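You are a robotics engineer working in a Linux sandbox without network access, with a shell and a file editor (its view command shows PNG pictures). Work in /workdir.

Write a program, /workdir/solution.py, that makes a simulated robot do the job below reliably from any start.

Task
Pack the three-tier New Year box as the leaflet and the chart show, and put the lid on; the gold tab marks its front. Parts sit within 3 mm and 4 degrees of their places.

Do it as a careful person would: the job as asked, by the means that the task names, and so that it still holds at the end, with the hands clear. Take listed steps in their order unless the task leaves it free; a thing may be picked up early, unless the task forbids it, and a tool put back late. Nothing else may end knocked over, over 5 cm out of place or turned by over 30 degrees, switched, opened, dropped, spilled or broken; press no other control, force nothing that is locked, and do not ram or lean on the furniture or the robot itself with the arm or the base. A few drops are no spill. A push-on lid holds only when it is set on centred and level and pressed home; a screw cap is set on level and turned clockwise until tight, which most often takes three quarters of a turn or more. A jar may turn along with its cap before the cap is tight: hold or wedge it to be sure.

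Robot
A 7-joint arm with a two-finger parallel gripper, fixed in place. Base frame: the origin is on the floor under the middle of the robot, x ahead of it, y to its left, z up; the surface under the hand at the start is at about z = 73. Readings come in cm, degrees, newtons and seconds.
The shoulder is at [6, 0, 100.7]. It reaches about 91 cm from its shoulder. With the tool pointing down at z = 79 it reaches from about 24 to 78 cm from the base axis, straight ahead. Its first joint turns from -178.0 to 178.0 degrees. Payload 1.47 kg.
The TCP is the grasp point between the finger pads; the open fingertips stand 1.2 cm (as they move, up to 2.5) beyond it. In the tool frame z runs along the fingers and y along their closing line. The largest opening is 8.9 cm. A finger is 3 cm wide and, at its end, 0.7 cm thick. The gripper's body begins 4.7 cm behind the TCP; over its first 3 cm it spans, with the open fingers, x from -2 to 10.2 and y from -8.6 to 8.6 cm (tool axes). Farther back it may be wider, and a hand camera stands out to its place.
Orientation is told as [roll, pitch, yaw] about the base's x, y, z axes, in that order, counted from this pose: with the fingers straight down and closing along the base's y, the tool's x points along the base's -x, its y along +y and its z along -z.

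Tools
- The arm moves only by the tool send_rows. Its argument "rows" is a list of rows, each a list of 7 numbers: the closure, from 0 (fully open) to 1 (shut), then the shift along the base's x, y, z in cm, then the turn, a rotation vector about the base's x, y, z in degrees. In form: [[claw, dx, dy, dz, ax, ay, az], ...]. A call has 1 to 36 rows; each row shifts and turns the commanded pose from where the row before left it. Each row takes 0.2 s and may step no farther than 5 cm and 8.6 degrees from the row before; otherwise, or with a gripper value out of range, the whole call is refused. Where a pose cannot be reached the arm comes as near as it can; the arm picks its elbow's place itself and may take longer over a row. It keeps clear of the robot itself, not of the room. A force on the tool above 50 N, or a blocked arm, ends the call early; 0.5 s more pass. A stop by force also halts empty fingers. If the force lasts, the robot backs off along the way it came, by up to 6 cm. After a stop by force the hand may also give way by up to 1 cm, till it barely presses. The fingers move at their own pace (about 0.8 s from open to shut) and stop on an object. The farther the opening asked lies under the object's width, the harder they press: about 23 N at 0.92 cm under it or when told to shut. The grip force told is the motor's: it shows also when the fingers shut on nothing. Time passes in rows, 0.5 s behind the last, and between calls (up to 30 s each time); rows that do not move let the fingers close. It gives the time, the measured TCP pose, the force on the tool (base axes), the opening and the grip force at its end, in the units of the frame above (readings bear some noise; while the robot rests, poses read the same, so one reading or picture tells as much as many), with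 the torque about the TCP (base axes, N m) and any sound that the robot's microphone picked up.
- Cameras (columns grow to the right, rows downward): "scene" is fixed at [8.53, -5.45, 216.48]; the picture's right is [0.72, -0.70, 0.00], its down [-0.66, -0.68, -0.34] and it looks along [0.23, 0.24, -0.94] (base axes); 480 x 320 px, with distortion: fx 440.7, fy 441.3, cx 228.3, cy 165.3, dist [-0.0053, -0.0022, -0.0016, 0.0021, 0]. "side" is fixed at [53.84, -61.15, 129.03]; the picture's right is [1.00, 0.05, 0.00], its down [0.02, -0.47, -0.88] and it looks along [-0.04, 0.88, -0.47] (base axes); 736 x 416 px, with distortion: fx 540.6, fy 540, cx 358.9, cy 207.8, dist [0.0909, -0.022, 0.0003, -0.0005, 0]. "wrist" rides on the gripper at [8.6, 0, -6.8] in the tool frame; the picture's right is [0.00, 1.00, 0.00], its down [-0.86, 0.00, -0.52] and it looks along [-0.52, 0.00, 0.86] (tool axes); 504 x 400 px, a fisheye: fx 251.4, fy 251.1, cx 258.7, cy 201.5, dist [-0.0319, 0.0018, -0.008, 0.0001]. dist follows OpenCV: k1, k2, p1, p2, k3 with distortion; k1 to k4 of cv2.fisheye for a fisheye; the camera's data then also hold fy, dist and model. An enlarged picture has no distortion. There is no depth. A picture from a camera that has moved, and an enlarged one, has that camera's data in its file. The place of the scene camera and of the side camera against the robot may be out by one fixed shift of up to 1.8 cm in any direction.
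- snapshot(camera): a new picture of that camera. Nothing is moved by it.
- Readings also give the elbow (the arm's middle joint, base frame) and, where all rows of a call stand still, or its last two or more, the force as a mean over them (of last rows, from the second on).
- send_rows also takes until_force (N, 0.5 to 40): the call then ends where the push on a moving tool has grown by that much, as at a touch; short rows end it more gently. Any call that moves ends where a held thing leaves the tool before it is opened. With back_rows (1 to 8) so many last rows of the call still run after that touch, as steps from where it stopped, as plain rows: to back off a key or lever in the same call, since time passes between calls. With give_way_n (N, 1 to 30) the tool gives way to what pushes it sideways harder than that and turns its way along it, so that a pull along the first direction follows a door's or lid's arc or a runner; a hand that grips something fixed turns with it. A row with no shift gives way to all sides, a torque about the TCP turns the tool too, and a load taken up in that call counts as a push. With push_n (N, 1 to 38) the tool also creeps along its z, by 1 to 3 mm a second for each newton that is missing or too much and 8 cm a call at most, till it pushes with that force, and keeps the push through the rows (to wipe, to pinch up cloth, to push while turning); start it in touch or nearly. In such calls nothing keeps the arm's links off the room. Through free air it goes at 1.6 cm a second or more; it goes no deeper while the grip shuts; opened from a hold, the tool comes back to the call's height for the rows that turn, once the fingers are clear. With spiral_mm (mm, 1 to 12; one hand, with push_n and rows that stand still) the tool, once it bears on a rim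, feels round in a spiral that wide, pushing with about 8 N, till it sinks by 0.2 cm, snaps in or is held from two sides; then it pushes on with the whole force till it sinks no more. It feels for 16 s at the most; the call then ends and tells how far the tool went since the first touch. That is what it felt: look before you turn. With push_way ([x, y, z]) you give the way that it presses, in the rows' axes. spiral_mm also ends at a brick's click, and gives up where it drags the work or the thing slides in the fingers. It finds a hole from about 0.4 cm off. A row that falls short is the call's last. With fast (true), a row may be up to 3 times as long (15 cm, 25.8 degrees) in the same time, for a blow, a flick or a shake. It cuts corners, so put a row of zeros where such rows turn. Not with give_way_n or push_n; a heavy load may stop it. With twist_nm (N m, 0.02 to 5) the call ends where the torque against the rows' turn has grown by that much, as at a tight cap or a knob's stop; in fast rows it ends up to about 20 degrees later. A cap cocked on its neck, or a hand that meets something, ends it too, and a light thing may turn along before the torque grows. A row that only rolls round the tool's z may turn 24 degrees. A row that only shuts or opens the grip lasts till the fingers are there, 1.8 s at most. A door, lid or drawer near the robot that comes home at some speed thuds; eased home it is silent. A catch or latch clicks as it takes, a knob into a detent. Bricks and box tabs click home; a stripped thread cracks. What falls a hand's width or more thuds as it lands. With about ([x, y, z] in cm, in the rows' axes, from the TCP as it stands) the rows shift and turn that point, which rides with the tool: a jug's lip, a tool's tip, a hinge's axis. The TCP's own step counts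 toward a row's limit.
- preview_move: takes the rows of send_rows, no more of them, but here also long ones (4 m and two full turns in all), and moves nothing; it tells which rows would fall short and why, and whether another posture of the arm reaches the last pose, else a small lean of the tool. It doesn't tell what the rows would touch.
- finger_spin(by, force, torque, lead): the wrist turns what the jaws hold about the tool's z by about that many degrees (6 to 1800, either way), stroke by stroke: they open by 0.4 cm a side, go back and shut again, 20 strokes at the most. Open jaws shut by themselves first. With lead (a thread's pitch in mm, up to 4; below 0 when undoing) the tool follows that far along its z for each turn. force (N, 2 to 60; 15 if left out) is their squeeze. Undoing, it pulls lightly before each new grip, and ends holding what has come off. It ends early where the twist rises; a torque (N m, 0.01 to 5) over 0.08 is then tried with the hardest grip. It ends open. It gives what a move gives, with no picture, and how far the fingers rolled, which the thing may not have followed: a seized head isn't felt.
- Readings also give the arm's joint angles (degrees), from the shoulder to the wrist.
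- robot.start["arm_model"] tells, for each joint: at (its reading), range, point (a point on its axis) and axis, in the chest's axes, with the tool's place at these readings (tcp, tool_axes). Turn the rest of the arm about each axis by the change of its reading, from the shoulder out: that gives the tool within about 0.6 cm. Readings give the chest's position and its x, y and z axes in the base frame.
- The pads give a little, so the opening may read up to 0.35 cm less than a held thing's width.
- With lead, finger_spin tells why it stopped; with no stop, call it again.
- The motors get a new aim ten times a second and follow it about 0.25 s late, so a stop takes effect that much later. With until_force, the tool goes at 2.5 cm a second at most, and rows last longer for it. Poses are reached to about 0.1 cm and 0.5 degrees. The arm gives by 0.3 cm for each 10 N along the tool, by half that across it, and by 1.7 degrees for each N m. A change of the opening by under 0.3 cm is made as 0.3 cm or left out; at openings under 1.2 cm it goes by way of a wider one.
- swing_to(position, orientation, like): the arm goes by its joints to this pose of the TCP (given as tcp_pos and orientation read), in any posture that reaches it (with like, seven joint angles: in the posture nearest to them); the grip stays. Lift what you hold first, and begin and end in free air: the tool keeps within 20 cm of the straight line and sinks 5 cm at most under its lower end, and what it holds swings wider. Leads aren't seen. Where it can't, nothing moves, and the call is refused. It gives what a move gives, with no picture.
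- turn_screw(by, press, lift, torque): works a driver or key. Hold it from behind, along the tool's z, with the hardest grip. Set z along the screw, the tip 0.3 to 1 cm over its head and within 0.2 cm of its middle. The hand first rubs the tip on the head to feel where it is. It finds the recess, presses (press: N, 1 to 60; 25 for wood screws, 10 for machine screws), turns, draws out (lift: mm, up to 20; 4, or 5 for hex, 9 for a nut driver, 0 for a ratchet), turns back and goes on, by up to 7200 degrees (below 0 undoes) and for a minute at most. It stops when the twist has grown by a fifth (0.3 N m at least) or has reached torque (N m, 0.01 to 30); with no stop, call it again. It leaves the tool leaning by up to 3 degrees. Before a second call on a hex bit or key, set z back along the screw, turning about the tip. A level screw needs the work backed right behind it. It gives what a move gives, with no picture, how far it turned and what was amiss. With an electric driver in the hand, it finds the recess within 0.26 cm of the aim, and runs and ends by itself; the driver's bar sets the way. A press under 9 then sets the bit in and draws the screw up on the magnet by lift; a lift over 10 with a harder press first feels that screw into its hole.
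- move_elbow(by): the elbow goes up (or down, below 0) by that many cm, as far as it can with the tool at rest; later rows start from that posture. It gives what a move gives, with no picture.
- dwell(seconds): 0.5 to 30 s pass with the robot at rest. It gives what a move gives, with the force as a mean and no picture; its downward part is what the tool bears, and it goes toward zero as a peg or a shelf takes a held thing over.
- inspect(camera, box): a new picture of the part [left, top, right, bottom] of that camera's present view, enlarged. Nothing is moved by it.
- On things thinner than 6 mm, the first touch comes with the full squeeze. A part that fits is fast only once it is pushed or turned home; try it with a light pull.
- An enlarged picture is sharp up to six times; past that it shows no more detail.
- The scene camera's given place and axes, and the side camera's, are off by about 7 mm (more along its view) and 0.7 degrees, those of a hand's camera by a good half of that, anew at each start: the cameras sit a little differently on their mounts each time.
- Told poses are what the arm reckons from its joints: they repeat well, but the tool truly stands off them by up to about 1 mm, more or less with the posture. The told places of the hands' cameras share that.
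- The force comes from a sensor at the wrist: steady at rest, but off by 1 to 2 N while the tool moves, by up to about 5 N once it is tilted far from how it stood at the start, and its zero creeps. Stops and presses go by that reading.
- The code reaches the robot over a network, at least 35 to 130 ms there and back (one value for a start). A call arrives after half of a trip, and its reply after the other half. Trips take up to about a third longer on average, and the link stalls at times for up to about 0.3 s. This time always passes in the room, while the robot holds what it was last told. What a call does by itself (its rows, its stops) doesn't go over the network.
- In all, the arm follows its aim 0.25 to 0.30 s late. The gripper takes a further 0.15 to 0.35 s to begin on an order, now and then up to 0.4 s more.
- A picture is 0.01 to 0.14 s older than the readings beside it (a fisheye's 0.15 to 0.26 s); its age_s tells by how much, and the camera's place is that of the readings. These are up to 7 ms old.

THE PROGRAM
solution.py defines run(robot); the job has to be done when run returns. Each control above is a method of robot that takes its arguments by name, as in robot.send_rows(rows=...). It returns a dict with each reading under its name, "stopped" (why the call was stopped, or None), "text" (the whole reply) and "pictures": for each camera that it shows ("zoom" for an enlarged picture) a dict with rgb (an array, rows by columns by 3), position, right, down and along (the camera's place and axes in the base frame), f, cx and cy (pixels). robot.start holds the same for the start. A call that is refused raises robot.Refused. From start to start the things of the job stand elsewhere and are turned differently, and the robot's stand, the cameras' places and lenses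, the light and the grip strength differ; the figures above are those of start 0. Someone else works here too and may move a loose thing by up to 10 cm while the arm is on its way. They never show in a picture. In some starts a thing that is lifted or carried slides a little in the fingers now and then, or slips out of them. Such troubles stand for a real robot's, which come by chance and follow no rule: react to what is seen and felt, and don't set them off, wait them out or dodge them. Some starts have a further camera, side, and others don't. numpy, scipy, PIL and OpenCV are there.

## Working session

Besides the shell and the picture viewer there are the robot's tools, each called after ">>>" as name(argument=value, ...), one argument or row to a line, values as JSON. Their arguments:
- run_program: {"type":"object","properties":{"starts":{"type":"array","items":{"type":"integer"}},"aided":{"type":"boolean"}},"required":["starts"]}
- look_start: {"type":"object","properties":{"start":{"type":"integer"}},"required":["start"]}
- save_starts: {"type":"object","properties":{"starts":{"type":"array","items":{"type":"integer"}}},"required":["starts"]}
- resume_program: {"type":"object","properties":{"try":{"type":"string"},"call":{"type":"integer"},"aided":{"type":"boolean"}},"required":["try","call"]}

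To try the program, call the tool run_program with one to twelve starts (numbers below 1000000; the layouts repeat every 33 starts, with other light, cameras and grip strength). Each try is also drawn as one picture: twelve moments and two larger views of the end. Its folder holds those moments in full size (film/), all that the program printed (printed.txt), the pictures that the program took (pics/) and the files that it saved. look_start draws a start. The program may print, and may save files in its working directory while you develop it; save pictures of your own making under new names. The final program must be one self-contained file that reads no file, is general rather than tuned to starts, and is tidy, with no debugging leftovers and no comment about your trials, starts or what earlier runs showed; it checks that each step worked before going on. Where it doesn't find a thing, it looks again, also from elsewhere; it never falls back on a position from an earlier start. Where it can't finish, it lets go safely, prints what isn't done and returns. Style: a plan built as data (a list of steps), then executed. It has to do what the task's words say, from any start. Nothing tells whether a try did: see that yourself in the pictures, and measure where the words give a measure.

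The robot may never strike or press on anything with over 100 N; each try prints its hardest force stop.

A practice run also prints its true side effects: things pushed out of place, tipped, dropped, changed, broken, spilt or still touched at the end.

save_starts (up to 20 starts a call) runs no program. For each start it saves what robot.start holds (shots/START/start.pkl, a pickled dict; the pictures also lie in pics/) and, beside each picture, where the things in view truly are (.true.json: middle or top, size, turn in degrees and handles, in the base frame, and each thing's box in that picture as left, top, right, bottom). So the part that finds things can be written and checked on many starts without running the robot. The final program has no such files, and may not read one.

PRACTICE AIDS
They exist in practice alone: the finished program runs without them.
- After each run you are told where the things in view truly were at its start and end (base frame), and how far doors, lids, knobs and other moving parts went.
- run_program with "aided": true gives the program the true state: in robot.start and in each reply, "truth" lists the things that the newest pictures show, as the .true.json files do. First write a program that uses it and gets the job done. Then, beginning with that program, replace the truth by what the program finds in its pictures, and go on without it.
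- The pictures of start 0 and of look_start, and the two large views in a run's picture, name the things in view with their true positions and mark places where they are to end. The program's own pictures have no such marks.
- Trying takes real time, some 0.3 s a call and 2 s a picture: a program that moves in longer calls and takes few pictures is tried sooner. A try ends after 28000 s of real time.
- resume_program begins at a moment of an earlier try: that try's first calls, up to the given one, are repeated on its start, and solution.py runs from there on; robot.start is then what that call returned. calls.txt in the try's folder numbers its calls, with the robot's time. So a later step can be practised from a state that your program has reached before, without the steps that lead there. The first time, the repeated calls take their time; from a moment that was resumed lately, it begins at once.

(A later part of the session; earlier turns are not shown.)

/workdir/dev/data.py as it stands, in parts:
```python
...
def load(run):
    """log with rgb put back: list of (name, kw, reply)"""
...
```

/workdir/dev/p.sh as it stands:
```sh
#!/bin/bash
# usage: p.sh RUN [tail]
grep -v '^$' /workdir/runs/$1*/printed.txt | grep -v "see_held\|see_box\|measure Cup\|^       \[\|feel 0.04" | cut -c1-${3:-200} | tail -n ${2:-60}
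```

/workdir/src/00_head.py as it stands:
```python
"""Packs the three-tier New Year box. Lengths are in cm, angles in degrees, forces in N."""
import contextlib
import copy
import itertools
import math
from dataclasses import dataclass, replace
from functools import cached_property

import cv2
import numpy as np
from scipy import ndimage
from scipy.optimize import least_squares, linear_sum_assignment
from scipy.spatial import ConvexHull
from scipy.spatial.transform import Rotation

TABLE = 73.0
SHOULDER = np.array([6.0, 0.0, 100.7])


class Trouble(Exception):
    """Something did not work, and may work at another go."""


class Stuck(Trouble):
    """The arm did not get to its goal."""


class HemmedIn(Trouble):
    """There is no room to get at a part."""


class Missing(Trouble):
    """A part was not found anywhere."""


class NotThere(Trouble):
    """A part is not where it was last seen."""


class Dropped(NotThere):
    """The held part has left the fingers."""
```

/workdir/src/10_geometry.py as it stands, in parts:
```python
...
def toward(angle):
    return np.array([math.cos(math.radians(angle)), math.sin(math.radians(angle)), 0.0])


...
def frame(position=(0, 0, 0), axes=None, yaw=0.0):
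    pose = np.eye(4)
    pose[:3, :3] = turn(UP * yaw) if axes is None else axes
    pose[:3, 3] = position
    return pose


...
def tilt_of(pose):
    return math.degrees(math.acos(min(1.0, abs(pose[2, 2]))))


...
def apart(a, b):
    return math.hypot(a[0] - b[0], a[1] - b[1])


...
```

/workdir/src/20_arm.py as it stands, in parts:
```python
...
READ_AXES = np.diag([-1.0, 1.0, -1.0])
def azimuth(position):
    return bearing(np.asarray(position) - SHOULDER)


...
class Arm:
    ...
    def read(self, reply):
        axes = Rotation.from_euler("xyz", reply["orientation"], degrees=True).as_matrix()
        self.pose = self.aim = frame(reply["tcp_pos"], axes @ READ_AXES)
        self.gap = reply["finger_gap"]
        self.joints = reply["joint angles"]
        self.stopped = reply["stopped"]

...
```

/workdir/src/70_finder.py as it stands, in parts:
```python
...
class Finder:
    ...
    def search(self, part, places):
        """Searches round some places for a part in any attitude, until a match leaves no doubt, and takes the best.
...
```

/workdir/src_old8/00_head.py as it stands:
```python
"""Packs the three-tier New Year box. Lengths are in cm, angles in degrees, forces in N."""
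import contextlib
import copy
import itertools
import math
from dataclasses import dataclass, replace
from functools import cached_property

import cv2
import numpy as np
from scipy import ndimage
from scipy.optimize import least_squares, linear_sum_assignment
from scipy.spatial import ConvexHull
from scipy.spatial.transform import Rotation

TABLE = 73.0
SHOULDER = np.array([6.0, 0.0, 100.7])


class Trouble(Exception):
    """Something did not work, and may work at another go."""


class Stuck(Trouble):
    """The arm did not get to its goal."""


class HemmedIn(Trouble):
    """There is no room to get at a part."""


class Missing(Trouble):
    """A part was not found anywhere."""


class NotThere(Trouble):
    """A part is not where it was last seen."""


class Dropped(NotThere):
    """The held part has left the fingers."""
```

```bash
cd /workdir/dev && ls; cat harness.py; cat state.py; cat res.py; cat cfg.py; cat inject.py
```

```text
bench.py
bench.sh
bench_make.py
bench_ov.py
bench_show.py
bench_why.py
build.sh
cases.pkl
cfg.py
collect.py
data.py
debug.py
drops.py
e50.py
e51.py
e52.py
ed.py
exp1.py
exp_phys.py
exp_phys2.py
exp_survey.py
harness.py
inject.py
lib0.py
meas.py
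meas2.py
meas3.py
meas4.py
meas5.py
mont.py
mos.py
off.py
offs.py
ov.py
p.sh
res.py
rs.py
show.py
slips.py
slips2.py
state.py
sum.sh
t1.py
t10.py
t11.py
t12.py
t13.py
t14.py
t15.py
t16.py
t17.py
t18.py
t19.py
t2.py
t20.py
t21.py
t22.py
t23.py
t24.py
t25.py
t26.py
t27.py
t28.py
t3.py
t30.pkl
t30.py
t31.py
t4.py
t40.py
t40.sh
t41.py
t42.py
t43.py
t43.sh
t44.py
t45.py
t46.py
t46.sh
t47.py
t48.py
t49.py
t5.py
t50.py
t51.py
t52.py
t53.py
t54.py
t6.py
t60.py
t7.py
t8.py
t9.py
taps.py
tr2.py
trace.py
tru.py
truth.py


# ======================= development harness =======================
import pickle as _pickle, time as _time, traceback as _tb
class _Rec:
    def __init__(s, robot):
        s._r = robot; s.Refused = robot.Refused; s.start = robot.start; s.log = []; s._add("start", {}, robot.start)
    def _add(s, name, kw, r):
        r = dict(r); r["pictures"] = {k: {a: b for a, b in v.items() if a != "rgb"} for k, v in (r.get("pictures") or {}).items()}
        s.log.append((name, kw, r))
    def __getattr__(s, name):
        f = getattr(s._r, name)
        def call(**kw):
            try: r = f(**kw)
            except s.Refused as e:
                s.log.append((name, kw, {"refused": str(e)})); print(f"   [{len(s.log)-1}] {name} REFUSED {e}"); raise
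            s._add(name, kw, r)
            if r.get("stopped") and "as was asked" not in r["stopped"]: print(f"   [{len(s.log)-1}] {name} stopped: {r['stopped']} at {r.get('tcp_pos')} F {r.get('contact_force')} M {r.get('moment')}")
            for k in r:
                if 'sound' in k or 'heard' in k: print(f"   [{len(s.log)-1}] {k}: {r[k]}")
            return r
        return call
_run = run
_REC = None
def run(robot):
    global _REC
    _REC = rec = _Rec(robot); t = _time.time()
    try: _run(rec)
    except BaseException:
        _tb.print_exc(); raise
    finally:
        _pickle.dump(rec.log, open("log.pkl", "wb")); print("real time %.0f s, cpu %.0f s, %d calls" % (_time.time() - t, _time.process_time(), len(rec.log)))
        print("\n" * 2500)
# ---- saving and resuming (practice only); goes last
import pickle as _pk, os as _os
_STEP = [0]
def _save(packer, lost=None):
    sc, cam = packer.scene, packer.hand.camera
    f = f"views_{packer.finder.surveys}.pkl"
    if not _os.path.exists(f): _pk.dump([{**v.__dict__, "rgb": v.rgb.astype(np.uint8), "camera": None} for v in packer.finder.views], open(f, "wb"))
    parts = [(type(p).__name__, {k: v for k, v in p.__dict__.items() if k != "rough_grips"}) for p in sc.parts.values()]
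    _pk.dump(dict(step=_STEP[0], parts=parts, packed=[p.name for p in sc.packed], papers=sc.papers, spread=sc.spread, error=cam.error, views=f, surveys=packer.finder.surveys, lost=lost,
                  first={**cam.first.__dict__, "rgb": cam.first.rgb[:, :, :1].astype(np.uint8) * 0, "clear": None, "camera": None}, seat=cam.seat), open(f"state_{_call()}.pkl", "wb"))
    print(f"   [{_call()}] STATE step {_STEP[0]}")
def _stepper(title, action):
    def go(packer, *a):
        _STEP[0] = title
        if packer.scene.packed: _save(packer)
        return action(packer, *a)
    return go
PLAN = [(t, _stepper(t, a), d) for t, a, d in PLAN]
_again0 = Packer.find_again
def _again(self, part, place):
    _save(self, (part.name, place)); return _again0(self, part, place)
Packer.find_again = _again
if globals().get("_RESUME"):
    _S = _pk.load(open(f"/workdir/runs/{_RESUME[0]}/state_{_RESUME[1]}.pkl", "rb"))
    def _view(d, cam):
        v = View.__new__(View); v.__dict__.update(d, rgb=d["rgb"].astype(np.float32), camera=cam); return v
    def _cam(self, robot, arm):
        self.robot, self.arm, self.seat, self.error = robot, arm, _S["seat"], _S["error"]; self.first = _view(_S["first"], self)
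    Camera.__init__ = _cam
    def _load(packer):
        sc = packer.scene
        for kind, d in _S["parts"]:
            p = globals()[kind](d["name"]); p.__dict__.update(d); sc.parts[p.name] = p
        sc.packed, sc.papers, sc.spread = [sc.parts[n] for n in _S["packed"]], _S["papers"], _S["spread"]
        packer.finder.surveys = _S["surveys"]
        packer.finder.views = [_view(d, packer.hand.camera) for d in _pk.load(open(f"/workdir/runs/{_RESUME[0]}/{_S['views']}", "rb"))]
        _v = packer.finder.views; packer.finder.views = [_view(d, packer.hand.camera) for d in _pk.load(open(sorted(__import__("glob").glob(f"/workdir/runs/{_RESUME[0]}/views_*.pkl"))[0], "rb"))]
        packer.finder.remember(sc.parts["rack"]); packer.finder.views = _v
        packer.hand.arm.set_opening(packer.hand.arm.gap); _STEP[0] = _S["step"]
        if _S["lost"]: packer.find_again(sc.parts[_S["lost"][0]], _S["lost"][1])
    _k = [t for t, _, _ in PLAN].index(_S["step"])
    PLAN = [("load", _load, ())] + PLAN[_k:_k + _RESUME[2]]
    if "_seen" in globals() and _S["lost"]: _seen[_S["lost"][0]] = 1
_RESUME = ("031_start79", 108, 5)
_RATE, _FIRST, _SEED, _GO_ON = {"Divider": 0.0}, 0.35, 1, False
_SKIP = ["taro", "carrot", "lotus", "kelp", "tray", "lid", "bean", "chestnut", "roe", "fish", "egg"]
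# ---- fault injection (practice only)
import random as _random
_rng, _seen, _armed = None, {}, [None]
def _kind(part): return "Divider" if isinstance(part, Divider) else type(part).__name__
_insert0, _travel0, _afollow0 = Packer.insert, Hand.travel, Arm.follow
def _insert(self, part, place):
    global _rng
    if _rng is None: _rng = _random.Random(_SEED + int(1000 * abs(self.hand.robot.start["tcp_pos"][0] + 7 * self.hand.robot.start["tcp_pos"][1])) + int(1e4 * abs(self.hand.camera.error[0])))
    if not _seen.get(part.name) and _rng.random() < _RATE.get(_kind(part), 0): _armed[0] = (part, self.hand.grip.width)
    _seen[part.name] = 1
    return _insert0(self, part, place)
class _Opener:
    def __init__(s, robot, width): s.robot, s.width = robot, width
    def send_rows(s, rows, **k):
        cut = 0 if _rng.random() < _FIRST else _rng.randrange(1, max(2, min(len(rows), 30) - 2))
        claw = max(0.0, 1 - (s.width + 1.0) / WIDEST)
        rows = rows[:cut] + ([[claw] + r[1:] for r in rows[cut:cut + 3]] if cut else [])
        r = dict(s.robot.send_rows(rows=rows + [[claw] + [0.0] * 6] * 3)); r["stopped"] = "injected"
        print(f"   [{_call()}] INJECT at row {cut} hand {r['tcp_pos']}")
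        return r
def _afollow(self, poses, rest=1, **options):
    if not _armed[0]: return _afollow0(self, poses, rest, **options)
    (part, width), _armed[0], robot = _armed[0], None, self.robot
    self.robot = _Opener(robot, width)
    try: return _afollow0(self, poses, rest, **options)
    finally: self.robot = robot
Packer.insert, Arm.follow = _insert, _afollow
PLAN = [step for step in PLAN if not step[2] or not any(word in step[2][0] for word in _SKIP)]
if _GO_ON:
    _pack0 = Packer.pack
    def _pack(self, name, *a):
        try: _pack0(self, name, *a)
        except Trouble as e:
            print("GAVE UP", name, e)
            raise
    PLAN = [(t, _pack if a is Packer.pack else a, d) for t, a, d in PLAN]
if any("egg" in w for w in _SKIP): PLAN = [step for step in PLAN if "make room" not in step[0]]
```

```bash
cd /workdir/dev && cat off.py | head -30; cat > t61.py <<'E'
import sys, re, collections; from data import *
exec(open('/workdir/src/00_head.py').read()); exec(open('/workdir/src/10_geometry.py').read()); exec(open('/workdir/src/20_arm.py').read())
rows=[]; short=[]
for run in sorted(glob.glob('/workdir/runs/0[123]*')):
    try: L=pickle.load(open(run+'/log.pkl','rb'))
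    except Exception: continue
    for k,(n,kw,r) in enumerate(L):
        if n!='send_rows' or 'tcp_pos' not in r: continue
        h=frame(r['tcp_pos'],Rotation.from_euler('xyz',r['orientation'],degrees=True).as_matrix()@READ_AXES)
        along,out=h[:3,2],toward(azimuth(h[:3,3])); out=out-along*(out@along); w=h[:3,3]-24.7*along-7.6*out/np.linalg.norm(out)-SHOULDER
        rad=w@toward(azimuth(h[:3,3]))
        rows.append((rad,w[2],np.linalg.norm(w),tilt_of(h),*r['joint angles']))
        m=re.search('out of reach.*',r['text'])
        if m: short.append((os.path.basename(run),k,np.round(rows[-1]).tolist(),m.group(0)[44:170]))
A=np.array(rows); np.save('/tmp/post.npy',A); print(len(A))
for s in short[-40:]: print(s)
for lo,hi in ((0,12),(12,14),(14,16),(16,18),(18,20),(20,23),(23,26),(26,30),(30,70)):
    B=A[(A[:,2]>=lo)&(A[:,2]<hi)]
    if len(B): print(lo,hi,len(B),'|j3|>45: %.2f'%np.mean(abs(B[:,6])>45),'|j5|>90: %.3f'%np.mean(abs(B[:,8])>90),'min z %.0f'%B[:,1].min(),'min rad %.0f'%B[:,0].min(), 'j4 max %.0f'%B[:,7].max(), 'j6 min %.0f'%B[:,9].min())
E
python3 t61.py | cut -c1-260
```

```text
"""offline helpers: exec the sources, build Views from logs"""
import sys, glob, types
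sys.path.insert(0, '/workdir/dev')
from data import *
from mont import montage
for f in sorted(glob.glob('/workdir/src/*.py')): exec(compile(open(f).read(), f, 'exec'))
class FakeRobot:
    def __init__(s, run, L):
        s.start = dict(L[0][2]); s.start['pictures'] = {k: dict(v, rgb=cv2.imread(f'{run}/pics/000_{k}.png')[..., ::-1].copy()) for k, v in s.start['pictures'].items()}
def views_of(run, which=None):
    L = load(run); out = []
    if 'wrist' in L[0][2]['pictures']:
        rb = FakeRobot(run, L); arm = Arm(rb); cam = Camera(rb, arm)
    else:
        S = pickle.load(open(sorted(glob.glob(run + '/state_*.pkl'))[0], 'rb')); arm = Arm(types.SimpleNamespace(start=L[0][2])); cam = types.SimpleNamespace(seat=S['seat'], error=S['error'])
    for k, (name, kw, r) in enumerate(L):
        if 'tcp_pos' in r and name != 'start': arm.read(r)
        if name in ('snapshot', 'inspect') and 'pictures' in r and (which is None or k in which):
            v = View(with_rgb(list(r['pictures'].values())[0]), arm.pose, arm.gap, cam); v.call = k; out.append(v)
    return out, L
def bgr(a): return np.ascontiguousarray(np.clip(a, 0, 255).astype(np.uint8)[..., ::-1]) if a.ndim == 3 else cv2.cvtColor(np.clip(a, 0, 255).astype(np.uint8), cv2.COLOR_GRAY2BGR)
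def tagged(s, batch='014'):
    """views of a collection run, with the camera calibrated"""
    run=f'/workdir/runs/{batch}_start{s}'; V,L=views_of(run); cam=V[0].camera
    for v in V: v.tag=L[v.call][2].get('tag'); v.truth=L[v.call][2].get('truth') or []
    C=[v for v in V if v.tag=='calib']; C=C[1:] if s==10 else C
    t=[x for x in C[-1].truth if 'footed' in x['name']][0]
    bot=Tier('b',frame(np.r_[t['centre'][:2],80]-toward(t['yaw']-90)*0.4,yaw=t['yaw']))
    f=f'{run}/calib.pkl'
    if os.path.exists(f): cam.error,bot.pose=pickle.load(open(f,'rb'))
31172
('014_start0', 307, [59.0, 26.0, 65.0, 0.0, 78.0, 59.0, -31.0, 19.0, 27.0, 104.0, 28.0], 'an: row 1 (row 1: the arm is stretched; short by 0.9 cm and 0.0 degrees)')
('014_start0', 308, [59.0, 26.0, 65.0, 3.0, 76.0, 53.0, -11.0, 28.0, 9.0, 96.0, 26.0], 'an: row 2 (row 2: the arm is stretched; short by 1.7 cm and 5.0 degrees)')
('014_start0', 311, [60.0, 25.0, 65.0, 7.0, 75.0, 58.0, -10.0, 21.0, 9.0, 95.0, 20.0], 'an: row 2 (row 2: the arm is stretched; short by 1.0 cm and 3.0 degrees)')
('014_start0', 318, [62.0, 19.0, 65.0, 18.0, 74.0, 62.0, -4.0, 24.0, 4.0, 76.0, -1.0], 'an: row 12 (row 12: the arm is stretched; short by 1.6 cm and 0.0 degrees)')
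('014_start0', 321, [62.0, 20.0, 65.0, 18.0, 74.0, 62.0, -4.0, 22.0, 4.0, 78.0, -1.0], 'an: row 1 (row 1: the arm is stretched; short by 0.9 cm and 0.0 degrees)')
('014_start10', 321, [61.0, 22.0, 65.0, 0.0, 68.0, 60.0, -5.0, 22.0, 5.0, 98.0, 28.0], 'an: row 4 (row 4: the arm is stretched; short by 2.5 cm and 1.0 degrees)')
('014_start10', 324, [61.0, 22.0, 65.0, 0.0, 68.0, 60.0, -5.0, 23.0, 5.0, 97.0, 28.0], 'an: row 1 (row 1: the arm is stretched; short by 2.4 cm and 1.0 degrees)')
('014_start10', 331, [63.0, 15.0, 65.0, 0.0, 68.0, 67.0, -2.0, 22.0, 2.0, 91.0, 31.0], 'an: row 7 (row 7: the arm is stretched; short by 2.0 cm and 0.0 degrees)')
('014_start10', 334, [63.0, 16.0, 65.0, 0.0, 68.0, 66.0, -2.0, 21.0, 2.0, 92.0, 31.0], 'an: row 1 (row 1: the arm is stretched; short by 1.1 cm and 0.0 degrees)')
('014_start10', 348, [59.0, 27.0, 65.0, 0.0, 76.0, 55.0, 6.0, 24.0, -6.0, 101.0, 34.0], 'an: row 1 (row 1: the arm is stretched; short by 0.7 cm and 0.0 degrees)')
('014_start10', 349, [60.0, 26.0, 65.0, 7.0, 76.0, 56.0, 7.0, 23.0, -6.0, 94.0, 23.0], 'an: row 3 (row 3: the arm is stretched; short by 0.9 cm and 3.0 degrees)')
('014_start10', 352, [60.0, 25.0, 65.0, 9.0, 76.0, 56.0, 6.0, 25.0, -6.0, 90.0, 18.0], 'an: row 2 (row 2: the arm is stretched; short by 1.4 cm and 5.0 degrees)')
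('014_start13', 85, [51.0, 13.0, 53.0, 0.0, 118.0, 117.0, -147.0, 90.0, 132.0, 139.0, -74.0], "an: row 1 (row 1: the arm would meet the robot's body; short by 2.0 cm and 0.0 degrees)")
('014_start13', 292, [61.0, 22.0, 65.0, 0.0, 66.0, 60.0, 15.0, 23.0, -13.0, 97.0, 29.0], 'an: row 1 (row 1: the arm is stretched; short by 0.4 cm and 1.0 degrees)')
('014_start13', 317, [60.0, 25.0, 65.0, 12.0, 76.0, 58.0, 16.0, 22.0, -15.0, 89.0, 14.0], 'an: row 5 (row 5: the arm is stretched; short by 0.9 cm and 2.0 degrees)')
('014_start13', 320, [60.0, 24.0, 65.0, 15.0, 76.0, 58.0, 17.0, 22.0, -15.0, 85.0, 8.0], 'an: row 2 (row 2: the arm is stretched; short by 0.8 cm and 2.0 degrees)')
('014_start17', 360, [60.0, 24.0, 65.0, 18.0, 38.0, 60.0, -17.0, 22.0, 15.0, 81.0, -3.0], 'an: row 1 (row 1: the arm is stretched; short by 0.4 cm and 1.0 degrees)')
('014_start2', 85, [50.0, 13.0, 52.0, 0.0, 119.0, 117.0, -144.0, 93.0, 128.0, 138.0, -75.0], "an: row 1 (row 1: the arm would meet the robot's body; short by 2.1 cm and 0.0 degrees)")
('014_start2', 351, [61.0, 22.0, 65.0, 0.0, 70.0, 61.0, -13.0, 22.0, 12.0, 98.0, 19.0], 'an: row 4 (row 4: the arm is stretched; short by 2.0 cm and 0.0 degrees)')
('014_start2', 354, [61.0, 22.0, 65.0, 0.0, 70.0, 61.0, -13.0, 22.0, 12.0, 98.0, 19.0], 'an: row 1 (row 1: the arm is stretched; short by 1.9 cm and 0.0 degrees)')
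('014_start2', 361, [63.0, 17.0, 65.0, 0.0, 69.0, 65.0, -6.0, 22.0, 5.0, 93.0, 21.0], 'an: row 8 (row 8: the arm is stretched; short by 2.0 cm and 0.0 degrees)')
('014_start2', 364, [62.0, 18.0, 65.0, 0.0, 69.0, 64.0, -5.0, 23.0, 5.0, 93.0, 21.0], 'an: row 1 (row 1: the arm is stretched; short by 0.3 cm and 0.0 degrees)')
('014_start22', 350, [59.0, 27.0, 65.0, 0.0, 80.0, 56.0, 5.0, 21.0, -4.0, 103.0, 14.0], 'an: row 4 (row 4: the arm is stretched; short by 1.7 cm and 6.0 degrees)')
('014_start22', 353, [59.0, 27.0, 65.0, 0.0, 79.0, 56.0, 5.0, 21.0, -4.0, 103.0, 14.0], 'an: row 1 (row 1: the arm is stretched; short by 1.8 cm and 6.0 degrees)')
('014_start22', 360, [62.0, 18.0, 65.0, 0.0, 79.0, 63.0, 5.0, 25.0, -5.0, 92.0, 1.0], 'an: row 9 (row 9: the arm is stretched; short by 0.5 cm and 0.0 degrees)')
('014_start22', 363, [62.0, 19.0, 65.0, 0.0, 80.0, 61.0, 3.0, 27.0, -3.0, 92.0, 1.0], 'an: row 1 (row 1: the arm is stretched; short by 0.9 cm and 0.0 degrees)')
('014_start5', 387, [59.0, 27.0, 65.0, 0.0, 41.0, 54.0, -20.0, 26.0, 16.0, 101.0, -2.0], 'an: row 4 (row 4: the arm is stretched; short by 0.7 cm and 2.0 degrees)')
('014_start5', 390, [59.0, 27.0, 65.0, 0.0, 41.0, 54.0, -20.0, 25.0, 16.0, 102.0, -2.0], 'an: row 1 (row 1: the arm is stretched; short by 0.7 cm and 1.0 degrees)')
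('014_start8', 75, [42.0, 26.0, 50.0, 26.0, 175.0, -27.0, -92.0, 101.0, -38.0, 55.0, 24.0], 'an: row 2 (row 2: joint 1 at its end (1 is at the shoulder); short by 3.4 cm and 3.0 degrees)')
('014_start8', 77, [42.0, 26.0, 50.0, 26.0, 176.0, -26.0, -93.0, 101.0, -36.0, 55.0, 23.0], 'an: row 1 (row 1: joint 1 at its end (1 is at the shoulder); short by 3.2 cm and 3.0 degrees)')
('014_start8', 367, [59.0, 27.0, 65.0, 0.0, 80.0, 56.0, -23.0, 23.0, 19.0, 103.0, 5.0], 'an: row 4 (row 4: the arm is stretched; short by 0.9 cm and 3.0 degrees)')
('014_start8', 370, [59.0, 27.0, 65.0, 0.0, 80.0, 56.0, -23.0, 23.0, 19.0, 103.0, 5.0], 'an: row 1 (row 1: the arm is stretched; short by 1.4 cm and 4.0 degrees)')
('014_start8', 377, [62.0, 21.0, 65.0, 0.0, 80.0, 63.0, -23.0, 22.0, 21.0, 97.0, -4.0], 'an: row 11 (row 11: the arm is stretched; short by 2.0 cm and 0.0 degrees)')
('014_start8', 380, [61.0, 21.0, 65.0, 0.0, 80.0, 62.0, -23.0, 22.0, 20.0, 97.0, -4.0], 'an: row 1 (row 1: the arm is stretched; short by 1.5 cm and 0.0 degrees)')
('018_start37', 359, [16.0, 26.0, 31.0, 26.0, -39.0, 52.0, 164.0, 146.0, -21.0, 59.0, 17.0], "an: row 34 (row 34: the arm would meet the robot's body; short by 1.2 cm and 2.0 degrees)")
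('018_start41', 769, [16.0, 26.0, 31.0, 26.0, 129.0, -50.0, -9.0, 146.0, -11.0, 57.0, 9.0], "an: row 24 (row 24: the arm would meet the robot's body; short by 0.9 cm and 1.0 degrees)")
('031_start79', 157, [36.0, 26.0, 45.0, 26.0, 168.0, -10.0, -43.0, 116.0, -11.0, 46.0, 8.0], "an: row 5 (row 5: the arm would meet the robot's body; short by 1.1 cm and 1.0 degrees)")
('031_start79', 214, [37.0, 26.0, 45.0, 26.0, 174.0, -11.0, -48.0, 115.0, -12.0, 46.0, 9.0], "an: row 5 (row 5: the arm would meet the robot's body; short by 0.9 cm and 1.0 degrees)")
('034_start105', 430, [10.0, -12.0, 16.0, 48.0, -32.0, -11.0, 68.0, 168.0, 176.0, 32.0, -164.0], "an: row 1 (row 1: the arm would meet the robot's body; short by 2.3 cm and 0.0 degrees)")
('034_start105', 431, [10.0, -12.0, 16.0, 48.0, -32.0, -11.0, 68.0, 168.0, 176.0, 32.0, -164.0], "an: row 1 (row 1: the arm would meet the robot's body; short by 3.2 cm and 0.0 degrees)")
0 12 3 |j3|>45: 0.67 |j5|>90: 1.000 min z -5 min rad 9 j4 max 176 j6 min 4
12 14 1 |j3|>45: 1.00 |j5|>90: 1.000 min z -8 min rad 10 j4 max 169 j6 min 21
14 16 10 |j3|>45: 0.40 |j5|>90: 0.400 min z -12 min rad 10 j4 max 179 j6 min -43
16 18 22 |j3|>45: 0.14 |j5|>90: 0.364 min z -8 min rad 12 j4 max 176 j6 min -44
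18 20 49 |j3|>45: 0.27 |j5|>90: 0.163 min z -13 min rad 12 j4 max 172 j6 min -44
20 23 144 |j3|>45: 0.08 |j5|>90: 0.069 min z -14 min rad 12 j4 max 168 j6 min -55
23 26 426 |j3|>45: 0.07 |j5|>90: 0.005 min z -9 min rad 12 j4 max 162 j6 min -39
26 30 790 |j3|>45: 0.08 |j5|>90: 0.027 min z -11 min rad 20 j4 max 156 j6 min -69
30 70 29727 |j3|>45: 0.06 |j5|>90: 0.003 min z -17 min rad 16 j4 max 149 j6 min -68
```

```bash
cd /workdir/dev && cat > t61.py <<'E'
import sys, re, collections; from data import *
exec(open('/workdir/src/00_head.py').read()); exec(open('/workdir/src/10_geometry.py').read()); exec(open('/workdir/src/20_arm.py').read())
for run in sorted(glob.glob('/workdir/runs/0[23]*')):
    try: L=pickle.load(open(run+'/log.pkl','rb'))
    except Exception: continue
    out_=[]
    for k,(n,kw,r) in enumerate(L):
        if n!='send_rows' or 'tcp_pos' not in r: continue
        h=frame(r['tcp_pos'],Rotation.from_euler('xyz',r['orientation'],degrees=True).as_matrix()@READ_AXES)
        along,out=h[:3,2],toward(azimuth(h[:3,3])); out=out-along*(out@along); w=h[:3,3]-24.7*along-7.6*out/np.linalg.norm(out)-SHOULDER
        rad=w@toward(azimuth(h[:3,3])); j=r['joint angles']
        if np.linalg.norm(w)<22 or abs(j[4])>90: out_.append((np.linalg.norm(w),k,round(rad),round(w[2]),round(tilt_of(h)),round(apart(h[:3,3],SHOULDER)),round(h[2,3]),[round(x) for x in j]))
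    if out_: m=min(out_); print(os.path.basename(run),len(out_),'%.1f'%m[0],m[1:])
E
python3 t61.py | cut -c1-200
```

```text
024_start38 12 17.4 (325, 12, -8, 55, 33, 82, [9, -10, -1, 168, -100, 49, 154])
025_start38 4 35.9 (93, 35, -4, 45, 54, 83, [-36, 17, -10, 128, 91, 33, -125])
026_start38 3 9.6 (116, 9, 3, 53, 33, 95, [0, -51, -27, 176, -101, 4, 56])
028_start39 5 14.5 (33, 14, -3, 50, 38, 87, [70, -6, -24, 179, 8, -43, -4])
029_start67 1 21.4 (273, 21, 5, 0, 28, 81, [-31, -20, -2, 166, -1, 34, -2])
029_start70 2 19.4 (348, 19, 5, 0, 26, 81, [0, -27, -27, 169, -20, 38, 7])
029_start72 4 18.0 (260, 18, 2, 20, 34, 82, [25, -17, 9, 172, 14, 5, -10])
029_start73 1 19.8 (290, 19, 6, 0, 26, 82, [-22, -27, 9, 169, 7, 39, -5])
029_start74 2 20.5 (497, 20, 5, 0, 27, 81, [33, -22, 6, 167, 4, 35, 20])
029_start75 12 16.1 (279, 15, 5, 0, 23, 81, [-20, -35, -10, 176, -9, 40, 9])
030_start77 11 28.6 (366, 28, -1, 45, 50, 87, [42, 5, 18, 137, -112, 14, 125])
030_start78 2 21.4 (293, 13, 4, 55, 28, 92, [-26, -27, -2, 162, 53, 76, -141])
030_start80 5 27.7 (127, 26, -4, 45, 47, 83, [-56, 6, 25, 144, -100, 31, 133])
030_start82 7 30.7 (107, 31, -3, 49, 54, 88, [73, 11, -14, 127, 149, 8, -163])
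031_start81 15 17.9 (245, 18, 2, 55, 42, 94, [-22, -20, 31, 172, 0, -29, 16])
031_start82 3 35.2 (265, 35, 2, 57, 60, 95, [81, 12, -33, 118, -138, 5, 143])
033_start79 20 32.4 (192, 32, -5, 45, 54, 83, [34, 15, -6, 129, 121, 16, -133])
034_start100 1 21.5 (281, 21, 5, 0, 28, 81, [-31, -20, -1, 165, -1, 34, -1])
034_start101 4 18.6 (125, 18, -1, 30, 37, 82, [7, -10, 54, 157, 105, 7, -102])
034_start103 2 19.4 (363, 19, 5, 0, 26, 81, [0, -27, -28, 169, -20, 37, 7])
034_start105 9 12.5 (427, 10, -8, 48, 33, 82, [-7, -24, 49, 169, 165, 21, -146])
034_start107 1 20.6 (491, 20, 5, 0, 27, 81, [2, -27, 42, 166, 29, 39, 2])
034_start108 12 16.1 (279, 15, 5, 0, 23, 81, [-20, -35, -10, 176, -10, 40, 9])
```

```bash
cd /workdir/dev && cat slips2.py; python3 slips2.py 0 2>&1 | cut -c1-230 | tail -40
```

```text
import sys,glob; from data import *
for run in sorted(sum((glob.glob(f'/workdir/runs/{b}*') for b in sys.argv[1:]),[])):
    try: L=pickle.load(open(f'{run}/log.pkl','rb'))
    except Exception: continue
    if len(L[0])!=3: continue
    for k,(n,kw,r) in enumerate(L):
        s=r.get('stopped') or ''
        if 'left' in s or 'slip' in s or 'leaves' in s or 'lost' in s:
            j=k
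            while j>0 and not (L[j][0]=='send_rows' and len(L[j][1]['rows'])==1 and L[j][2].get('grasp_force',0)>5): j-=1
            g=L[j][2]
            T=[e[2].get('truth') for e in L[k:k+8] if e[2].get('truth')]
            d=[(t['centre'],t['tilt']) for t in (T[-1] if T else []) if 'divider' in t['name'] and (t['tilt'] not in (0,180,1,179) or t['centre'][2] not in (75.6,76.9,82.1,87.3))]
            print(run.split('/')[-1],k,'+',k-j,'gap',g['finger_gap'],'dt %.1f'%(r['time']-g['time']),'moved',np.round(np.subtract(r['tcp_pos'],g['tcp_pos']),1),d if g['finger_gap']<0.6 else '')
013_start4 194 + 2 gap 0.87 dt 2.0 moved [ 0.  -0.1 11.2] 
014_start4 238 + 5 gap 4.53 dt 2.7 moved [ 0.1  0.1 10.7] 
014_start4 355 + 2 gap 0.48 dt 1.5 moved [-0.  0.  8.] []
016_start14 204 + 2 gap 4.52 dt 3.8 moved [1.2 9.9 8.5] 
016_start14 403 + 2 gap 0.41 dt 6.8 moved [ 18.  -29.9  18.9] [([46.5, 13.6, 74.8], 180)]
016_start4 406 + 2 gap 0.39 dt 6.7 moved [ 15.3 -35.4  11.3] [([54.8, 8.5, 84.2], 89)]
017_start34 351 + 1 gap 4.6 dt 1.5 moved [-0.   0.1  3.9] 
017_start39 372 + 1 gap 4.55 dt 1.4 moved [-0.   0.   3.4] 
017_start4 185 + 2 gap 4.53 dt 4.0 moved [ 9.  10.7  9.5] 
017_start45 476 + 1 gap 4.6 dt 1.7 moved [-0.   0.   4.5] 
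017_start48 195 + 2 gap 0.47 dt 3.6 moved [ 2.8 -5.4  9.5] []
017_start49 118 + 1 gap 4.6 dt 1.4 moved [-0.   0.   3.3] 
018_start35 517 + 66 gap 0.48 dt 94.1 moved [  3.1 -10.5  15. ] [([42.7, 38.5, 89.1], 90), ([9.0, 58.6, 75.6], 9), ([16.1, 60.4, 75.5], 90), ([4.6, 54.5, 75.6], 171), ([2.2, 52.7, 75.6], 171)]
018_start47 998 + 20 gap 0.48 dt 27.5 moved [ 15.4 -17.7  11.8] [([46.6, 29.0, 73.2], 90)]
018_start53 411 + 2 gap 4.55 dt 4.5 moved [-3.2 13.  13.8] 
018_start53 453 + 1 gap 0.38 dt 1.5 moved [-0.  -0.1  3.6] [([46.8, 17.6, 73.2], 90), ([45.1, 17.0, 73.6], 90), ([47.5, -10.9, 86.7], 91)]
018_start53 527 + 1 gap 2.27 dt 1.7 moved [-0.   0.   4.5] 
018_start55 1789 + 1 gap 4.61 dt 2.1 moved [-0.   0.   4.5] 
018_start55 2407 + 1 gap 2.27 dt 1.8 moved [-0.   0.   4.5] 
019_start33 590 + 2 gap 4.52 dt 3.8 moved [-0.2  0.9 13.1] 
019_start38 174 + 1 gap 4.64 dt 1.6 moved [-0.1 -0.1  4.5] 
019_start51 252 + 1 gap 0.48 dt 1.5 moved [-0.1  0.   4.1] []
019_start52 223 + 1 gap 4.56 dt 2.3 moved [0.  0.  4.5] 
019_start52 281 + 1 gap 0.41 dt 1.7 moved [ 0.1 -0.   4.4] []
029_start71 416 + 2 gap 0.39 dt 4.8 moved [  9.2 -21.5  11.9] [([40.4, 22.8, 74.8], 180)]
029_start76 85 + 1 gap 0.41 dt 1.6 moved [0.  0.  4.4] []
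030_start82 331 + 1 gap 0.53 dt 2.0 moved [ 0.  -0.   4.5] [([47.4, 31.6, 80.2], 90)]
031_start82 233 + 3 gap 3.6 dt 15.3 moved [ 15.7 -38.2   1.6] 
034_start105 386 + 1 gap 4.59 dt 1.9 moved [-0.  -0.   4.5] 
034_start106 175 + 2 gap 4.56 dt 4.2 moved [-2.5 15.1  5.9] 
```

```bash
cd /workdir && dev/p.sh 034_start106 200 200 | sed -n '1,200p' | grep -n -A45 "STATE step bottom tier: taro" | head -60
```

```text
28:   [164] STATE step bottom tier: taro
29-   [170] refine Cup taro: at [ 47.8  -39.62  75.63] yaw -45.0 tilt 0.0 d [-0.07 -0.06 -0.1 ] sup 0.82
30-   [172] lower f4.0: -0.04 over; side [0.02 0.02] [0.1 0.  0.1] F [0.1, 0.1, -0.2] roll 2 
31-   [175] send_rows stopped: stopped in row 8: the held thing left the tool; the commanded pose is now the measured one at [45.34, -24.54, 82.16] F [0.0, 0.1, -0.3] M [0.0, 0.01, 0.02]
32-taro: the taro slipped out of the fingers
33-   [176] heard: thud
34:   [177] STATE step bottom tier: taro
35-   [205] likeliest 206000: at [ 46.44 -25.1   76.64] up [-0.2  -0.06  0.98] score 0.27
36-   [211] likeliest 32660: at [ 46.33 -24.96  76.28] up [-0.04 -0.32  0.95] score 0.26
37-   [211] LOCATED taro middle [ 46.24 -25.26  75.82] up [-0.  0.  1.] score 0.26 truth ([96.0, -63.7, 2.3], 90)
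38-   [217] likeliest 53000: at [ 76.54 -17.39  76.53] up [-0.14  0.27  0.95] score 0.24
39-   [223] likeliest 32660: at [ 76.43 -17.47  77.07] up [0.02 0.2  0.98] score 0.25
40-   [223] LOCATED taro middle [ 76.58 -17.47  76.56] up [0. 0. 1.] score 0.25 truth ([96.0, -63.7, 2.3], 90)
41-   [229] likeliest 53000: at [ 69.1  -51.08  76.95] up [ 0.57 -0.02  0.82] score 0.05
42-   [235] likeliest 53000: at [ 56.13 -19.63  74.85] up [-0.04  0.09 -1.  ] score 0.13
43-   [241] likeliest 172000: at [ 56.26 -19.62  76.77] up [-0.   -0.04  1.  ] score 0.16
44-   [247] likeliest 172000: at [ 46.26 -24.76  76.12] up [0.37 0.26 0.89] score 0.21
45-   [253] likeliest 32660: at [ 46.31 -24.92  76.55] up [0.32 0.17 0.93] score 0.26
46-   [253] LOCATED taro middle [ 46.24 -25.27  75.79] up [-0.  0.  1.] score 0.26 truth ([96.0, -63.7, 2.3], 90)
47-   [259] likeliest 172000: at [ 46.29 -24.8   76.09] up [ 0.26 -0.27  0.93] score 0.22
48-   [265] likeliest 32660: at [ 46.3  -24.8   76.75] up [ 0.16 -0.3   0.94] score 0.26
49-   [265] LOCATED taro middle [ 46.23 -25.24  75.83] up [0. 0. 1.] score 0.26 truth ([96.0, -63.7, 2.3], 90)
50-   [271] likeliest 172000: at [ 39.03 -31.16  76.  ] up [ 0.22 -0.15  0.96] score 0.26
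51-   [277] likeliest 32660: at [ 38.35 -30.76  75.96] up [ 0.16 -0.57  0.81] score 0.24
52-   [277] LOCATED taro middle [ 38.1  -31.17  75.22] up [ 0.59 -0.    0.81] score 0.24 truth ([96.0, -63.7, 2.3], 90)
53-   [283] likeliest 172000: at [ 35.6  -29.39  76.  ] up [-0.23 -0.32  0.92] score 0.25
54-   [289] likeliest 32660: at [ 35.36 -29.05  75.92] up [-0.24 -0.32  0.91] score 0.26
55-   [289] LOCATED taro middle [ 34.66 -29.24  75.1 ] up [0.45 0.   0.89] score 0.26 truth ([96.0, -63.7, 2.3], 90)
56-   [297] likeliest 172000: at [ 58.54 -34.23  76.33] up [-0.09  0.04  1.  ] score 0.13
57-   [297] DRAG taro None 0 s
58-Stopped: there is no room to grip the taro. Not done: bottom tier: taro; bottom tier: carrot; bottom tier: lotus root; bottom tier: kelp roll; bottom tier: check; make room round the box; middle tier 
59-real time 854 s, cpu 250 s, 300 calls
```

```bash
cd /workdir/dev && cat > t62.py <<'E'
import sys, re; from data import *
for run in sorted(glob.glob('/workdir/runs/0[123]*')):
    try: L=pickle.load(open(run+'/log.pkl','rb'))
    except Exception: continue
    last={}; ev=[]
    for k,(n,kw,r) in enumerate(L):
        for t in r.get('truth') or []:
            if 'footed' not in t['name'] and 'lid' not in t['name'] and 'rack' not in t['name']: continue
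            c=np.array(t['centre']); p=last.get(t['name'])
            if p is not None and np.linalg.norm((c-p[0])[:2])>1.5 and abs(c[2]-p[0][2])<0.5: ev.append((t['name'][:7],p[1],k,np.round(c-p[0],1).tolist(),round(t['yaw']-p[2])))
            last[t['name']]=(c,k,t['yaw'])
    if ev: print(os.path.basename(run),len(L),ev[:3])
E
python3 t62.py | cut -c1-250; grep -l "seek_box\|box is not" ../runs/*/printed.txt | head
```

```text
013_start1 262 [('lacquer', 251, 252, [-10.3, -48.4, 0.0], -21)]
013_start4 254 [('lacquer', 243, 244, [-7.4, -43.2, -0.3], -4)]
014_start10 372 [('footed ', 29, 30, [-2.7, -1.5, 0.0], -2), ('lacquer', 361, 362, [16.5, -37.9, 0.1], 4)]
014_start13 340 [('lacquer', 329, 330, [25.5, -35.0, 0.0], -5)]
014_start14 404 [('lacquer', 393, 394, [-5.6, -45.5, -0.4], -77)]
014_start17 380 [('lacquer', 369, 370, [-8.6, -38.2, 0.0], 1)]
014_start2 402 [('lacquer', 391, 392, [22.4, -33.8, 0.0], -6)]
014_start20 410 [('lacquer', 399, 400, [-10.4, -47.2, -0.1], 269)]
014_start4 389 [('lacquer', 378, 379, [-7.5, -43.3, -0.1], -4)]
014_start5 410 [('lacquer', 399, 400, [-9.2, -37.6, -0.2], 6)]
014_start7 428 [('lacquer', 417, 418, [-20.8, -39.4, -0.1], 14)]
015_start9 455 [('lacquer', 445, 446, [3.1, 0.3, 0.0], 0)]
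016_start10 505 [('lacquer', 495, 496, [2.3, 2.5, 0.0], 1)]
016_start13 604 [('lacquer', 580, 581, [2.1, 2.5, 0.0], 0), ('lacquer', 594, 595, [2.3, 2.4, -0.2], 0)]
016_start17 506 [('lacquer', 494, 495, [3.3, 0.2, -0.1], 0)]
016_start2 506 [('lacquer', 482, 483, [2.3, 2.3, -0.1], -1), ('lacquer', 496, 497, [2.2, 2.2, 0.1], 0)]
016_start20 582 [('lacquer', 516, 517, [3.3, 0.2, 0.0], 0), ('lacquer', 530, 531, [3.3, 0.1, 0.1], 0), ('lacquer', 544, 545, [3.3, 0.2, 0.1], 0)]
016_start8 514 [('lacquer', 504, 505, [2.5, 2.4, -0.2], 0)]
017_start0 542 [('lacquer', 532, 533, [2.5, 1.8, -0.1], -1)]
017_start34 480 [('lacquer', 470, 471, [3.3, 0.3, 0.0], 0)]
017_start36 552 [('lacquer', 542, 543, [3.2, -0.1, -0.1], 0)]
017_start39 648 [('lacquer', 638, 639, [2.7, 2.0, 0.0], 0)]
017_start42 617 [('lacquer', 607, 608, [3.3, 0.3, 0.0], 0)]
017_start44 625 [('lacquer', 615, 616, [2.2, 2.4, 0.0], 0)]
017_start45 539 [('lacquer', 529, 530, [3.4, -0.3, 0.2], -3)]
017_start5 609 [('lacquer', 599, 600, [3.4, 0.4, 0.0], 0)]
018_start43 568 [('lacquer', 558, 559, [2.3, 2.3, -0.2], 0)]
018_start47 1127 [('footed ', 995, 996, [-1.7, 0.7, 0.0], 5)]
018_start50 1046 [('lacquer', 1036, 1037, [3.5, 0.0, 0.0], -1)]
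018_start53 574 [('lacquer', 546, 547, [3.2, 0.0, -0.4], 1), ('lacquer', 560, 561, [-3.4, -0.1, 0.1], -1), ('lacquer', 562, 563, [3.4, 0.1, -0.1], 0)]
018_start55 2424 [('lacquer', 1971, 1972, [2.2, 2.2, 0.0], 0), ('lacquer', 1985, 1986, [-2.4, -2.3, 0.1], 0), ('lacquer', 1987, 1988, [2.4, 2.3, -0.1], 0)]
019_start38 536 [('lacquer', 526, 527, [3.4, 0.3, -0.1], 0)]
019_start46 552 [('lacquer', 542, 543, [2.1, 2.3, -0.1], 0)]
019_start51 610 [('lacquer', 600, 601, [2.3, 2.4, -0.1], 0)]
019_start69 553 [('lacquer', 543, 544, [3.2, -0.2, -0.3], 0)]
027_start39 1046 [('footed ', 28, 29, [-3.7, -4.8, 0.0], -2)]
029_start66 575 [('lacquer', 565, 566, [2.6, 1.9, -0.1], 0)]
029_start67 499 [('lacquer', 489, 490, [3.2, 0.3, -0.1], 0)]
029_start68 543 [('lacquer', 533, 534, [2.3, 2.2, -0.1], 0)]
029_start70 526 [('lacquer', 516, 517, [3.3, 0.1, 0.0], 0)]
029_start71 535 [('lacquer', 523, 524, [3.3, 0.3, 0.0], 1)]
029_start72 555 [('lacquer', 543, 544, [2.7, 2.0, 0.0], 0)]
029_start73 510 [('lacquer', 500, 501, [3.1, 0.8, -0.2], 0)]
029_start74 547 [('lacquer', 537, 538, [2.6, 2.3, 0.0], 0)]
029_start75 496 [('lacquer', 486, 487, [3.2, 0.3, 0.0], 0)]
034_start100 499 [('lacquer', 489, 490, [3.3, 0.2, -0.1], 0)]
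034_start101 541 [('lacquer', 531, 532, [2.4, 2.3, -0.1], 0)]
034_start102 594 [('lacquer', 584, 585, [3.2, -0.3, 0.1], 0)]
034_start103 542 [('lacquer', 532, 533, [3.3, 0.2, -0.1], 0)]
034_start104 509 [('lacquer', 499, 500, [3.2, 0.3, -0.1], 0)]
034_start105 525 [('footed ', 431, 432, [1.9, 7.8, 0.0], -6)]
034_start106 300 [('footed ', 32, 33, [4.8, -0.7, 0.0], 0)]
034_start107 533 [('lacquer', 523, 524, [2.5, 2.1, 0.0], 0)]
034_start108 496 [('lacquer', 486, 487, [3.4, 0.3, -0.1], 0)]
034_start99 570 [('lacquer', 560, 561, [2.6, 1.9, -0.1], 0)]
../runs/034_start105/printed.txt
```

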